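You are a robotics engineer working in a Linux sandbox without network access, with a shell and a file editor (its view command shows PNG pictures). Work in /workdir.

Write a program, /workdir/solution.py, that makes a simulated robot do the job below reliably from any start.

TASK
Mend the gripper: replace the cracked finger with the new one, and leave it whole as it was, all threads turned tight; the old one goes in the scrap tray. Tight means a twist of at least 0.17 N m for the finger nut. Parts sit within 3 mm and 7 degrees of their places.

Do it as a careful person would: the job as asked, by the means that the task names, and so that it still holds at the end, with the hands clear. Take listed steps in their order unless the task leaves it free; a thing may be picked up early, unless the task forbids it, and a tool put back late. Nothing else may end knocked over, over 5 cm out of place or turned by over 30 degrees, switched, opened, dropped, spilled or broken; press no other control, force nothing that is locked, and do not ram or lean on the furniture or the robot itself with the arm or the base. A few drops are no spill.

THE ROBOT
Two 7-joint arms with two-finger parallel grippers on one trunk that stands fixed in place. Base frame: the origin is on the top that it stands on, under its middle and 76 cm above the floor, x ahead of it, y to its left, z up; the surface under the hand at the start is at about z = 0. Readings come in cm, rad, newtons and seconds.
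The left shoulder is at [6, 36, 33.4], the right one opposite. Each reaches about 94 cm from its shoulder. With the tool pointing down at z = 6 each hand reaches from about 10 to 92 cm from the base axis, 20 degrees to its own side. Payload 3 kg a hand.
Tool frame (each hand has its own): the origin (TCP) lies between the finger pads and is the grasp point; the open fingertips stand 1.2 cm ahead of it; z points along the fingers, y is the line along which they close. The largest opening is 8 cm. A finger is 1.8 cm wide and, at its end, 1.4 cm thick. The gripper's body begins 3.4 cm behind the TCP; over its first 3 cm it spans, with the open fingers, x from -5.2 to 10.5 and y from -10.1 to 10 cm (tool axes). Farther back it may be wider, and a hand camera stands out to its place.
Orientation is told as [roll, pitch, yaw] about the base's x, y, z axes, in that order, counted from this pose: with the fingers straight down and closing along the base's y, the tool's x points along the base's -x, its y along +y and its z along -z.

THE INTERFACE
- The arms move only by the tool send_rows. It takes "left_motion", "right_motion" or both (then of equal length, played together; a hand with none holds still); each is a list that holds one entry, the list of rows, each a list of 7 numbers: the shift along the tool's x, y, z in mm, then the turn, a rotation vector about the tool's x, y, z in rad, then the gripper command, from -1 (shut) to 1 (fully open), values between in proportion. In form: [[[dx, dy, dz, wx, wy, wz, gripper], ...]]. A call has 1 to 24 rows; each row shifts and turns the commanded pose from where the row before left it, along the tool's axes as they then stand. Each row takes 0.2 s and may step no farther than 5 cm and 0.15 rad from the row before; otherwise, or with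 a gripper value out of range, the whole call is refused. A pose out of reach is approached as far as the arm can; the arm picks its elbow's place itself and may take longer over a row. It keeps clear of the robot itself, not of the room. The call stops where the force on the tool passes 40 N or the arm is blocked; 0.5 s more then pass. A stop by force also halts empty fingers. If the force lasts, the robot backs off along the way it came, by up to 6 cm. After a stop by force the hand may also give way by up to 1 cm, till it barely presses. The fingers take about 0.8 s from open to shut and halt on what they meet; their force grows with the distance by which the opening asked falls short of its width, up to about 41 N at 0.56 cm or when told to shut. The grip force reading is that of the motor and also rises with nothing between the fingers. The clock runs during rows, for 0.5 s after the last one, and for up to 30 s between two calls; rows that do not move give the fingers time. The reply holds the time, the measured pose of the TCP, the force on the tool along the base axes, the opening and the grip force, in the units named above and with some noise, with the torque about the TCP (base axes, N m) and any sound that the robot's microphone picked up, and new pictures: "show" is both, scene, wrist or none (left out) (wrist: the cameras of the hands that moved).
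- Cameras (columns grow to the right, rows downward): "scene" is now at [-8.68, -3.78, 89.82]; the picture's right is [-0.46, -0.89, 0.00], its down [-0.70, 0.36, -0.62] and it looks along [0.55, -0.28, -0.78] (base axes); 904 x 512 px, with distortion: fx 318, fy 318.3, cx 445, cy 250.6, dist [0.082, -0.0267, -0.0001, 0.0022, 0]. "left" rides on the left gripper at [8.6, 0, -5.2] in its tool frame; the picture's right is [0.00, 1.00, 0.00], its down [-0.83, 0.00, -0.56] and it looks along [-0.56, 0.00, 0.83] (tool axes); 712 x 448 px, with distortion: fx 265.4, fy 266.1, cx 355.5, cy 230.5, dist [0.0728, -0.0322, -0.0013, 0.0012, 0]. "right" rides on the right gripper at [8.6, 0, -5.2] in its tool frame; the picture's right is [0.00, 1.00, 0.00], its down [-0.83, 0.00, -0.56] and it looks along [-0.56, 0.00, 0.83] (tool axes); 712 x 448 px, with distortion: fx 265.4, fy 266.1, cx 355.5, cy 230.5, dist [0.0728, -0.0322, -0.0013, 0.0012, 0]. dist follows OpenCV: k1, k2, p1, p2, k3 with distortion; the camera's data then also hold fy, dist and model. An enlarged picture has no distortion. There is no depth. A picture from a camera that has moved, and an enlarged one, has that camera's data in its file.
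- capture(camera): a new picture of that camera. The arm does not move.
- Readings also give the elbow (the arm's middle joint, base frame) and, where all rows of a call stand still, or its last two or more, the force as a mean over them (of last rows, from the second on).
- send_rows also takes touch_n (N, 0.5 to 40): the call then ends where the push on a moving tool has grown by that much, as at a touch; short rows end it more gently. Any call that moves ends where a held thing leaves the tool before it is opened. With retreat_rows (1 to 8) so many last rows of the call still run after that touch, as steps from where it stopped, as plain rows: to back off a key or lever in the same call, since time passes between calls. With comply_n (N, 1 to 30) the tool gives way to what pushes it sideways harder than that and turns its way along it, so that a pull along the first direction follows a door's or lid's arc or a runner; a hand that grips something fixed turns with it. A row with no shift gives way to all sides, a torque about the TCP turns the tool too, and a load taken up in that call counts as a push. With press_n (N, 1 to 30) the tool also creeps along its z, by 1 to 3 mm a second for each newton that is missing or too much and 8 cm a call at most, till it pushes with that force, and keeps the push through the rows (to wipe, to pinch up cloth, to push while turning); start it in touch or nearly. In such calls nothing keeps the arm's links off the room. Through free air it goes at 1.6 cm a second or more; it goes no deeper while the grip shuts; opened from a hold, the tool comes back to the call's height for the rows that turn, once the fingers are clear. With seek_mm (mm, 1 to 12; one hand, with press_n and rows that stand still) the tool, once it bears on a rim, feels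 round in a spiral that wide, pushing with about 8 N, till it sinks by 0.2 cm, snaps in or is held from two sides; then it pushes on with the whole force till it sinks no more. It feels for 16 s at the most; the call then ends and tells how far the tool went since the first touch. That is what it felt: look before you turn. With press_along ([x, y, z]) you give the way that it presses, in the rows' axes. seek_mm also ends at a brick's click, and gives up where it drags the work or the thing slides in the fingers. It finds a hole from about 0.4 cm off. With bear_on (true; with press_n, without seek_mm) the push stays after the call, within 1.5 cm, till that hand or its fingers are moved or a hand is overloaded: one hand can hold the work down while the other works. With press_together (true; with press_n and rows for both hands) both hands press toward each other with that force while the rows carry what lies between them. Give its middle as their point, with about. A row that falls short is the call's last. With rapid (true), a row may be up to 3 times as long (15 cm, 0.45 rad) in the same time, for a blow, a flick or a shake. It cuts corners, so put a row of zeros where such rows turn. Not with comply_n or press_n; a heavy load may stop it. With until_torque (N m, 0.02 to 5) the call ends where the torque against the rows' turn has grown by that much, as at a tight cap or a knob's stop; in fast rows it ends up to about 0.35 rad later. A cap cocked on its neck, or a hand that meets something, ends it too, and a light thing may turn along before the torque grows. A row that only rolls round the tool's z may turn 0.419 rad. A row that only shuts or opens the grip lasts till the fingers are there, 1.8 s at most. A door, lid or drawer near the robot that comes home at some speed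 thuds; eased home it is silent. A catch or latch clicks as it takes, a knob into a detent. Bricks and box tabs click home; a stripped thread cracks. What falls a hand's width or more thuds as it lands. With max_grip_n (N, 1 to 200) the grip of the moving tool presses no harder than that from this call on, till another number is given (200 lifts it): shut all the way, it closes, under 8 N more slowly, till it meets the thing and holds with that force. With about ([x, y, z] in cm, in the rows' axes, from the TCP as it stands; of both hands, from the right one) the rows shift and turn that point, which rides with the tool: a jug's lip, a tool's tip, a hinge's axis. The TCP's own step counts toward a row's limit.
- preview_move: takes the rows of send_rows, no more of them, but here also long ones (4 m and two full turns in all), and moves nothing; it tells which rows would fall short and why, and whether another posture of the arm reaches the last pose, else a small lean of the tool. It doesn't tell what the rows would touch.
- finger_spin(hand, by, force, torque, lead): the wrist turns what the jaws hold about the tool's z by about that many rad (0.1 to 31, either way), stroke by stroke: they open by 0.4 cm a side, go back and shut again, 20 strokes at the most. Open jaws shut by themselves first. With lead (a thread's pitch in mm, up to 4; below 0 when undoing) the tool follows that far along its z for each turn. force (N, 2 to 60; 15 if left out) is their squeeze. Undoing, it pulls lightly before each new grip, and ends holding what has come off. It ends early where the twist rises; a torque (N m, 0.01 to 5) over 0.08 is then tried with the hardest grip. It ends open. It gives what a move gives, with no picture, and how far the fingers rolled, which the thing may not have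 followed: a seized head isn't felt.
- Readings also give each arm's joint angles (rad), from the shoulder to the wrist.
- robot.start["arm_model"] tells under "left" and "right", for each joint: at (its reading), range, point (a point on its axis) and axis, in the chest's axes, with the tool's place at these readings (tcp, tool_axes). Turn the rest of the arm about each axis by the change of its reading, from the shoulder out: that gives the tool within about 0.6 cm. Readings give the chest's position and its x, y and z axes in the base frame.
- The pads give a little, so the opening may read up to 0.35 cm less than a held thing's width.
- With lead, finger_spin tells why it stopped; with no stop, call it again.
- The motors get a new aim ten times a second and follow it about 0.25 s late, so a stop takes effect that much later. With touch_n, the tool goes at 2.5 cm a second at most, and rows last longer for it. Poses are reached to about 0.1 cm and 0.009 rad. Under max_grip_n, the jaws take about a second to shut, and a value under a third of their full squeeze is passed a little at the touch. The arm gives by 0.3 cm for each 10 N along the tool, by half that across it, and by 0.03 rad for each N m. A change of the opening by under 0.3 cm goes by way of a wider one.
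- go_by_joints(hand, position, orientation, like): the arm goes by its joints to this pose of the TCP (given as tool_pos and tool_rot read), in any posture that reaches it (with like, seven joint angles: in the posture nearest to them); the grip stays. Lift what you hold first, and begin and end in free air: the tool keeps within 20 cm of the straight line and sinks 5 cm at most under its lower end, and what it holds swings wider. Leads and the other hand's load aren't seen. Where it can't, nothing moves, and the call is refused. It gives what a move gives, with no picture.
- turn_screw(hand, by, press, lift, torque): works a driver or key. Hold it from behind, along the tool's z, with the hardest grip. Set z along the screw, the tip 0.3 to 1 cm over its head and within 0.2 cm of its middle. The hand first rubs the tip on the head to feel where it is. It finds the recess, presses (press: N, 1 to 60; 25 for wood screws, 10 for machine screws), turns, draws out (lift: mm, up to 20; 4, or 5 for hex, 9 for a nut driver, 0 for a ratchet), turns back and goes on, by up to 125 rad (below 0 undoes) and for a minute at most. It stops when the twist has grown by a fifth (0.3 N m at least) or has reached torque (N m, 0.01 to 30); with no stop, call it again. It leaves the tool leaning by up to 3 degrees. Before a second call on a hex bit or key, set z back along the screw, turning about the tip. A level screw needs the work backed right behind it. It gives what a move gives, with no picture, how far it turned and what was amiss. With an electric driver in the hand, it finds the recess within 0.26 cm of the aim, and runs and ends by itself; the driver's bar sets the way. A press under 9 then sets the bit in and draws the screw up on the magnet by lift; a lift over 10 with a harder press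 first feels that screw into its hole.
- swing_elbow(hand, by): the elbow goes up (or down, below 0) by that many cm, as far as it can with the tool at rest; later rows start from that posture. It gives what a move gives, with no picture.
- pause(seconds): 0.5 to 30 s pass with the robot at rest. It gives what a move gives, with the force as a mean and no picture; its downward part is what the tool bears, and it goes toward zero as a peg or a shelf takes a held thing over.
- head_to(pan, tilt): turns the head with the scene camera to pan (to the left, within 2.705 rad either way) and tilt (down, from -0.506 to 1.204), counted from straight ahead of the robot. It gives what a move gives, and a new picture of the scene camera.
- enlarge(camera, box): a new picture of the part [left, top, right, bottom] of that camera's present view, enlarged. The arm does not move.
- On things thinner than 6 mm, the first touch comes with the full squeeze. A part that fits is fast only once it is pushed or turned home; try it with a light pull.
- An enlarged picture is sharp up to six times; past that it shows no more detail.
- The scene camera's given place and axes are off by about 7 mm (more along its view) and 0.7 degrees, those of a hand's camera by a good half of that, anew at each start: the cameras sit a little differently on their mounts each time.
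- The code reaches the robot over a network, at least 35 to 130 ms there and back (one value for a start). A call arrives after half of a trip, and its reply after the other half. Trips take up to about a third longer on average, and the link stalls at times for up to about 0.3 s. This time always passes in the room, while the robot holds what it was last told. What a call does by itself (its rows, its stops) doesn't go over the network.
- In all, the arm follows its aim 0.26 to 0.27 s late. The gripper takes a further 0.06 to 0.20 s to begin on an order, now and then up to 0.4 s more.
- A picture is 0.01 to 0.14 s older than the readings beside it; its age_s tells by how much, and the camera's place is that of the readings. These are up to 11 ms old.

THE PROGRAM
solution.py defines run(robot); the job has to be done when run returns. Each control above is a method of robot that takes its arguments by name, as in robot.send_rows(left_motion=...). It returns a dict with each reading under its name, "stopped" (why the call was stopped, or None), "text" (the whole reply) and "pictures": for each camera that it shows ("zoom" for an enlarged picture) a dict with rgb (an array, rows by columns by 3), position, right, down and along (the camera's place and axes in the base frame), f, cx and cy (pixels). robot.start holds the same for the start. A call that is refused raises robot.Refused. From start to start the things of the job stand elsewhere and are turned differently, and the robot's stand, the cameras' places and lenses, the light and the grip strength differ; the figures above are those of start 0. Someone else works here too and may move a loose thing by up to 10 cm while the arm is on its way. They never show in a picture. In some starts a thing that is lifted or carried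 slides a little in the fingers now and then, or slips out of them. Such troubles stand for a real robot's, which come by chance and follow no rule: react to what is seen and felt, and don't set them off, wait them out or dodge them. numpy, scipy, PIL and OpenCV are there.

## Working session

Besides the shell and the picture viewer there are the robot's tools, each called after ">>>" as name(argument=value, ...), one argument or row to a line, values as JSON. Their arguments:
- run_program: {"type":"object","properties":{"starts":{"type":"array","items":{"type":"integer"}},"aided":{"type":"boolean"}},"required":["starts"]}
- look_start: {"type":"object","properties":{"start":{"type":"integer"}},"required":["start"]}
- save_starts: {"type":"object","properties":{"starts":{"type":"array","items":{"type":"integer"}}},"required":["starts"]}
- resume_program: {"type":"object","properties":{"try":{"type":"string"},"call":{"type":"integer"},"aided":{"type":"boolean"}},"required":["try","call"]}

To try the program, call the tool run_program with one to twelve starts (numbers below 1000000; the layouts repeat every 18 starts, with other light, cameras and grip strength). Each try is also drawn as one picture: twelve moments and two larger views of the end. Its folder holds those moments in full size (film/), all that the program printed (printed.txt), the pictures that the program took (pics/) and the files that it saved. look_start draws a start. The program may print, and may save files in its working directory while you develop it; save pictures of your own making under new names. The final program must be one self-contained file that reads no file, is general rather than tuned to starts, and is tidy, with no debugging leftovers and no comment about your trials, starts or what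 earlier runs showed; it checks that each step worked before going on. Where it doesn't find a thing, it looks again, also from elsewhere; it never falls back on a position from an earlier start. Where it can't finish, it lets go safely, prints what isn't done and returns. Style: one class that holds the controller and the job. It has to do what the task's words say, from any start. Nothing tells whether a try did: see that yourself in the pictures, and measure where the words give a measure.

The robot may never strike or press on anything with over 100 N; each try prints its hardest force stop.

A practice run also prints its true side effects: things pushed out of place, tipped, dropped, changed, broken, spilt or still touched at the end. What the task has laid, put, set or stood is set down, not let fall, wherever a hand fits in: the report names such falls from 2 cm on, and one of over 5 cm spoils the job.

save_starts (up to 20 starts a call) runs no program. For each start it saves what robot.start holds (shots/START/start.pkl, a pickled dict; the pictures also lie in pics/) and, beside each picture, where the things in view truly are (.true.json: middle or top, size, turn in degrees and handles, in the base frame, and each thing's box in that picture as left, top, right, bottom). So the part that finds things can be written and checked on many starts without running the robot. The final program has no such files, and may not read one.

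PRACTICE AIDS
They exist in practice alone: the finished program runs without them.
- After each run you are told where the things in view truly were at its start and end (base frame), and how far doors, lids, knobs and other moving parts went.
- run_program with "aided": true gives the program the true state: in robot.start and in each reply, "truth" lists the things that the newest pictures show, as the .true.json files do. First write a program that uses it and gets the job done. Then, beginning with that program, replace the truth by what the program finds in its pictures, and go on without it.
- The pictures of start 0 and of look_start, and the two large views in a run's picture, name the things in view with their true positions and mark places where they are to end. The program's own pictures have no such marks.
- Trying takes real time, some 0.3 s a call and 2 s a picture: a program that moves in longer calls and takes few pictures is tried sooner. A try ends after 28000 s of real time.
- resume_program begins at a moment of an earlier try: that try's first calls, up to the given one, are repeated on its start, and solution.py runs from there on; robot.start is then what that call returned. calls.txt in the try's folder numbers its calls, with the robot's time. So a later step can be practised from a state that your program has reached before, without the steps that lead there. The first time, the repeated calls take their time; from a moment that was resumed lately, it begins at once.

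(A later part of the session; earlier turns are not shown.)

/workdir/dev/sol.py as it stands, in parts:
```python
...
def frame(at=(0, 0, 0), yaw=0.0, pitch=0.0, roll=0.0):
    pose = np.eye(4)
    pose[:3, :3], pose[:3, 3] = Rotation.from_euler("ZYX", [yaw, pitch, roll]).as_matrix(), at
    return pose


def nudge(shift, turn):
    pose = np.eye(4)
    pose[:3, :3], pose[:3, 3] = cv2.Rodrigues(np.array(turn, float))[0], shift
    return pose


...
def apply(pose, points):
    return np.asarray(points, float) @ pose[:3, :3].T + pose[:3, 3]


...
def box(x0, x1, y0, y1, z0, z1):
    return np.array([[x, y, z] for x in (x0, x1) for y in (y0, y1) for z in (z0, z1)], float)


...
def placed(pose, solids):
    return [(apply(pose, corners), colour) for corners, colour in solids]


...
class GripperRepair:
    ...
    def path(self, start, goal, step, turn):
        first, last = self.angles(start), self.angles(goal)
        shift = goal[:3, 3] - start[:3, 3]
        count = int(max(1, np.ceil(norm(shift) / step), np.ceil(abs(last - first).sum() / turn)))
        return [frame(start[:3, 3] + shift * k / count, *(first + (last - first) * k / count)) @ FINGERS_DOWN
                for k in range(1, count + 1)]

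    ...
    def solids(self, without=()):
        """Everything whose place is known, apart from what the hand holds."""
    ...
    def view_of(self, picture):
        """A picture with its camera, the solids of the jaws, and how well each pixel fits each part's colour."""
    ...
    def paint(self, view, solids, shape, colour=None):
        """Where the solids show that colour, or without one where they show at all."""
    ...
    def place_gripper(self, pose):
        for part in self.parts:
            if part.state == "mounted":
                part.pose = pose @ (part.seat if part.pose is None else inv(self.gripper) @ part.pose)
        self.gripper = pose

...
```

```bash
cd /workdir && cat > dev/off.py <<'E'
# offline helpers: a GripperRepair with saved pictures
import sys,pickle,os,json,glob,re
os.makedirs('/tmp/w',exist_ok=True); os.chdir('/tmp/w'); sys.path.insert(0,'/workdir/dev')
import numpy as np, cv2, sol
from sol import *
from PIL import Image
def load(f):
    j=json.load(open(f[:-4]+'.json')); p={k:(np.array(v) if isinstance(v,list) else v) for k,v in j.items()}
    p['rgb']=np.array(Image.open(f).convert('RGB')); return p
class R: pass
def make(run):
    d='/workdir/runs/'+run; r=R(); r.start=pickle.load(open('/workdir/shots/0/start.pkl','rb'))
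    g=GripperRepair(r)
    log=open(d+'/log.txt').read()
    line=[l for l in log.split('\n') if 'calibrated' in l][0]
    a=[np.array(x.split(),float) for x in re.findall(r'\[([^\]]*)\]',line)]
    g.mount_error=nudge(a[0][:3],a[0][3:]); g.place_gripper(frame(a[1][:3],np.radians(a[1][3])))
    g.board=apply(g.gripper,[(-28,11,0),(-28,-17,0),(28,-17,0),(28,11,0)])[:,:2].astype(np.float32)
    fs=sorted(glob.glob(d+'/pics/*_zoom.png'),key=lambda f:int(os.path.basename(f).split('_')[0]))
    g.view_of(load(fs[0]))
    return g,fs
E
cat runs/017_start0/pics/007_zoom.json; cat > /tmp/w/t.py <<'E'
import sys; sys.path.insert(0,'/workdir/dev')
from off import *
for run in ['017_start%d'%i for i in range(6)]:
    g,fs=make(run); print(run,np.round(g.white,3))
    for f in fs[2:8:2]+fs[13:15]:
        v=g.view_of(load(f)); sh=v.rgb.shape[:2]
        soft=cv2.GaussianBlur(v.rgb,(0,0),1.0)+10
        red,blue=np.log(soft[...,0]/soft[...,1])-g.white[0],np.log(soft[...,2]/soft[...,1])-g.white[1]
        m=cv2.erode(g.paint(v,g.solids(),sh,'beige').astype(np.uint8),np.ones((5,5)))>0
        allm=cv2.dilate(g.paint(v,g.solids()+v.jaws,sh).astype(np.uint8),np.ones((15,15)))>0
        b=g.paint(v,placed(g.gripper,[(box(-10,27,-16,10,-8.8,-8.79),None)]),sh)&~allm
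        h=g.paint(v,g.solids(),sh)&~g.paint(v,g.solids()[2:],sh)
        def st(m): return 'n/a' if m.sum()<50 else 'r %s b %s d %s G %d'%(np.percentile(red[m],[50]).round(2),np.percentile(blue[m],[50]).round(2),np.percentile((red-blue)[m],[10,50,90]).round(2),np.median(v.rgb[...,1][m]))
        print('  finger',st(m),'| board',st(b),'| housing',st(h))
E
python3 /tmp/w/t.py
```

```text
{"position": [53.07, -27.9, 51.99], "right": [-0.1647, 0.9863, -0.0018], "down": [0.9863, 0.1647, 0.0009], "along": [0.0012, -0.0016, -1.0], "f": 253.0, "cx": 360.1, "cy": 231.1, "age_s": 0.052}017_start0 [ 0.043 -0.089]
  finger r [0.01] b [-0.05] d [0.05 0.06 0.17] G 97 | board r [-0.05] b [0.02] d [-0.08 -0.07 -0.07] G 142 | housing r [-0.02] b [0.05] d [-0.12 -0.07 -0.04] G 75
  finger r [0.01] b [-0.05] d [0.05 0.06 0.1 ] G 109 | board r [-0.05] b [0.02] d [-0.08 -0.07 -0.06] G 163 | housing r [-0.02] b [0.06] d [-0.14 -0.08 -0.06] G 130
  finger r [0.01] b [-0.04] d [0.05 0.06 0.15] G 101 | board r [-0.05] b [0.03] d [-0.08 -0.08 -0.07] G 157 | housing r [-0.02] b [0.05] d [-0.13 -0.07 -0.  ] G 73
  finger r [0.01] b [-0.05] d [0.05 0.06 0.08] G 103 | board r [-0.05] b [0.02] d [-0.08 -0.08 -0.07] G 160 | housing r [-0.02] b [0.04] d [-0.1  -0.06 -0.03] G 115
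  finger r [0.02] b [-0.05] d [0.05 0.06 0.25] G 85 | board r [-0.05] b [0.02] d [-0.08 -0.07 -0.07] G 158 | housing r [-0.02] b [0.03] d [-0.14 -0.05  0.06] G 59
017_start1 [ 0.057 -0.008]
  finger r [0.01] b [-0.05] d [0.05 0.06 0.1 ] G 117 | board r [-0.05] b [0.02] d [-0.07 -0.07 -0.05] G 169 | housing r [-0.02] b [0.03] d [-0.09 -0.05  0.  ] G 84
  finger r [0.01] b [-0.05] d [0.05 0.06 0.08] G 121 | board r [-0.05] b [0.02] d [-0.08 -0.07 -0.05] G 171 | housing r [-0.02] b [0.04] d [-0.12 -0.05 -0.03] G 111
  finger r [0.01] b [-0.05] d [0.05 0.06 0.15] G 124 | board r [-0.05] b [0.02] d [-0.08 -0.07 -0.05] G 193 | housing r [-0.02] b [0.03] d [-0.11 -0.05  0.  ] G 90
  finger r [0.01] b [-0.06] d [0.06 0.07 0.09] G 100 | board r [-0.05] b [0.02] d [-0.08 -0.07 -0.06] G 170 | housing r [-0.01] b [0.03] d [-0.1  -0.05 -0.02] G 126
  finger r [0.02] b [-0.06] d [0.06 0.07 0.2 ] G 87 | board r [-0.05] b [0.01] d [-0.07 -0.07 -0.06] G 162 | housing r [-0.02] b [0.04] d [-0.13 -0.05  0.02] G 65
017_start2 [ 0.002 -0.044]
  finger r [0.01] b [-0.05] d [0.05 0.06 0.11] G 123 | board r [-0.05] b [0.02] d [-0.07 -0.07 -0.06] G 184 | housing r [-0.01] b [0.04] d [-0.11 -0.06 -0.02] G 94
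  finger r [0.01] b [-0.04] d [0.05 0.05 0.07] G 121 | board r [-0.05] b [0.02] d [-0.07 -0.07 -0.06] G 177 | housing r [-0.02] b [0.05] d [-0.13 -0.07 -0.03] G 121
  finger r [0.01] b [-0.04] d [0.05 0.06 0.11] G 94 | board r [-0.04] b [0.02] d [-0.07 -0.07 -0.06] G 153 | housing r [-0.02] b [0.05] d [-0.13 -0.07 -0.05] G 70
017_start3 [ 0.026 -0.054]
  finger r [0.01] b [-0.05] d [0.06 0.07 0.17] G 96 | board r [-0.05] b [0.02] d [-0.07 -0.07 -0.06] G 146 | housing r [-0.02] b [0.05] d [-0.11 -0.06  0.01] G 70
  finger r [0.01] b [-0.05] d [0.05 0.06 0.1 ] G 104 | board r [-0.05] b [0.02] d [-0.07 -0.07 -0.06] G 153 | housing r [-0.02] b [0.05] d [-0.13 -0.06 -0.05] G 109
  finger r [0.02] b [-0.05] d [0.05 0.06 0.16] G 89 | board r [-0.04] b [0.03] d [-0.07 -0.07 -0.06] G 142 | housing r [-0.02] b [0.04] d [-0.12 -0.06  0.  ] G 65
  finger r [0.02] b [-0.06] d [0.06 0.07 0.1 ] G 87 | board r [-0.05] b [0.02] d [-0.07 -0.07 -0.06] G 147 | housing r [-0.02] b [0.03] d [-0.11 -0.05 -0.03] G 102
  finger r [0.02] b [-0.06] d [0.06 0.07 0.25] G 82 | board r [-0.05] b [0.02] d [-0.07 -0.07 -0.06] G 149 | housing r [-0.02] b [0.03] d [-0.14 -0.05  0.05] G 56
017_start4 [ 0.018 -0.048]
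  finger r [0.01] b [-0.05] d [0.05 0.06 0.11] G 119 | board r [-0.05] b [0.02] d [-0.07 -0.06 -0.06] G 182 | housing r [-0.02] b [0.04] d [-0.1  -0.06 -0.  ] G 89
  finger r [0.01] b [-0.05] d [0.05 0.06 0.08] G 111 | board r [-0.05] b [0.02] d [-0.07 -0.06 -0.06] G 163 | housing r [-0.02] b [0.04] d [-0.13 -0.06 -0.04] G 107
  finger r [0.01] b [-0.05] d [0.05 0.06 0.14] G 107 | board r [-0.05] b [0.02] d [-0.07 -0.07 -0.05] G 174 | housing r [-0.02] b [0.04] d [-0.12 -0.06  0.  ] G 79
  finger r [0.01] b [-0.06] d [0.05 0.07 0.09] G 100 | board r [-0.05] b [0.02] d [-0.07 -0.07 -0.06] G 182 | housing r [-0.02] b [0.03] d [-0.11 -0.05 -0.03] G 131
  finger r [0.02] b [-0.06] d [0.06 0.07 0.23] G 95 | board r [-0.05] b [0.02] d [-0.95 -0.07 -0.06] G 160 | housing r [-0.02] b [0.04] d [-0.16 -0.06  0.05] G 62
017_start5 [ 0.013 -0.046]
  finger r [0.01] b [-0.05] d [0.05 0.06 0.16] G 108 | board r [-0.05] b [0.02] d [-0.07 -0.07 -0.06] G 166 | housing r [-0.01] b [0.04] d [-0.09 -0.06 -0.02] G 80
  finger r [0.01] b [-0.05] d [0.05 0.06 0.13] G 114 | board r [-0.05] b [0.02] d [-0.07 -0.07 -0.06] G 164 | housing r [-0.02] b [0.04] d [-0.12 -0.06 -0.03] G 102
  finger r [0.01] b [-0.05] d [0.05 0.06 0.19] G 108 | board r [-0.04] b [0.02] d [-0.07 -0.07 -0.06] G 180 | housing r [-0.02] b [0.04] d [-0.11 -0.06  0.02] G 83
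```

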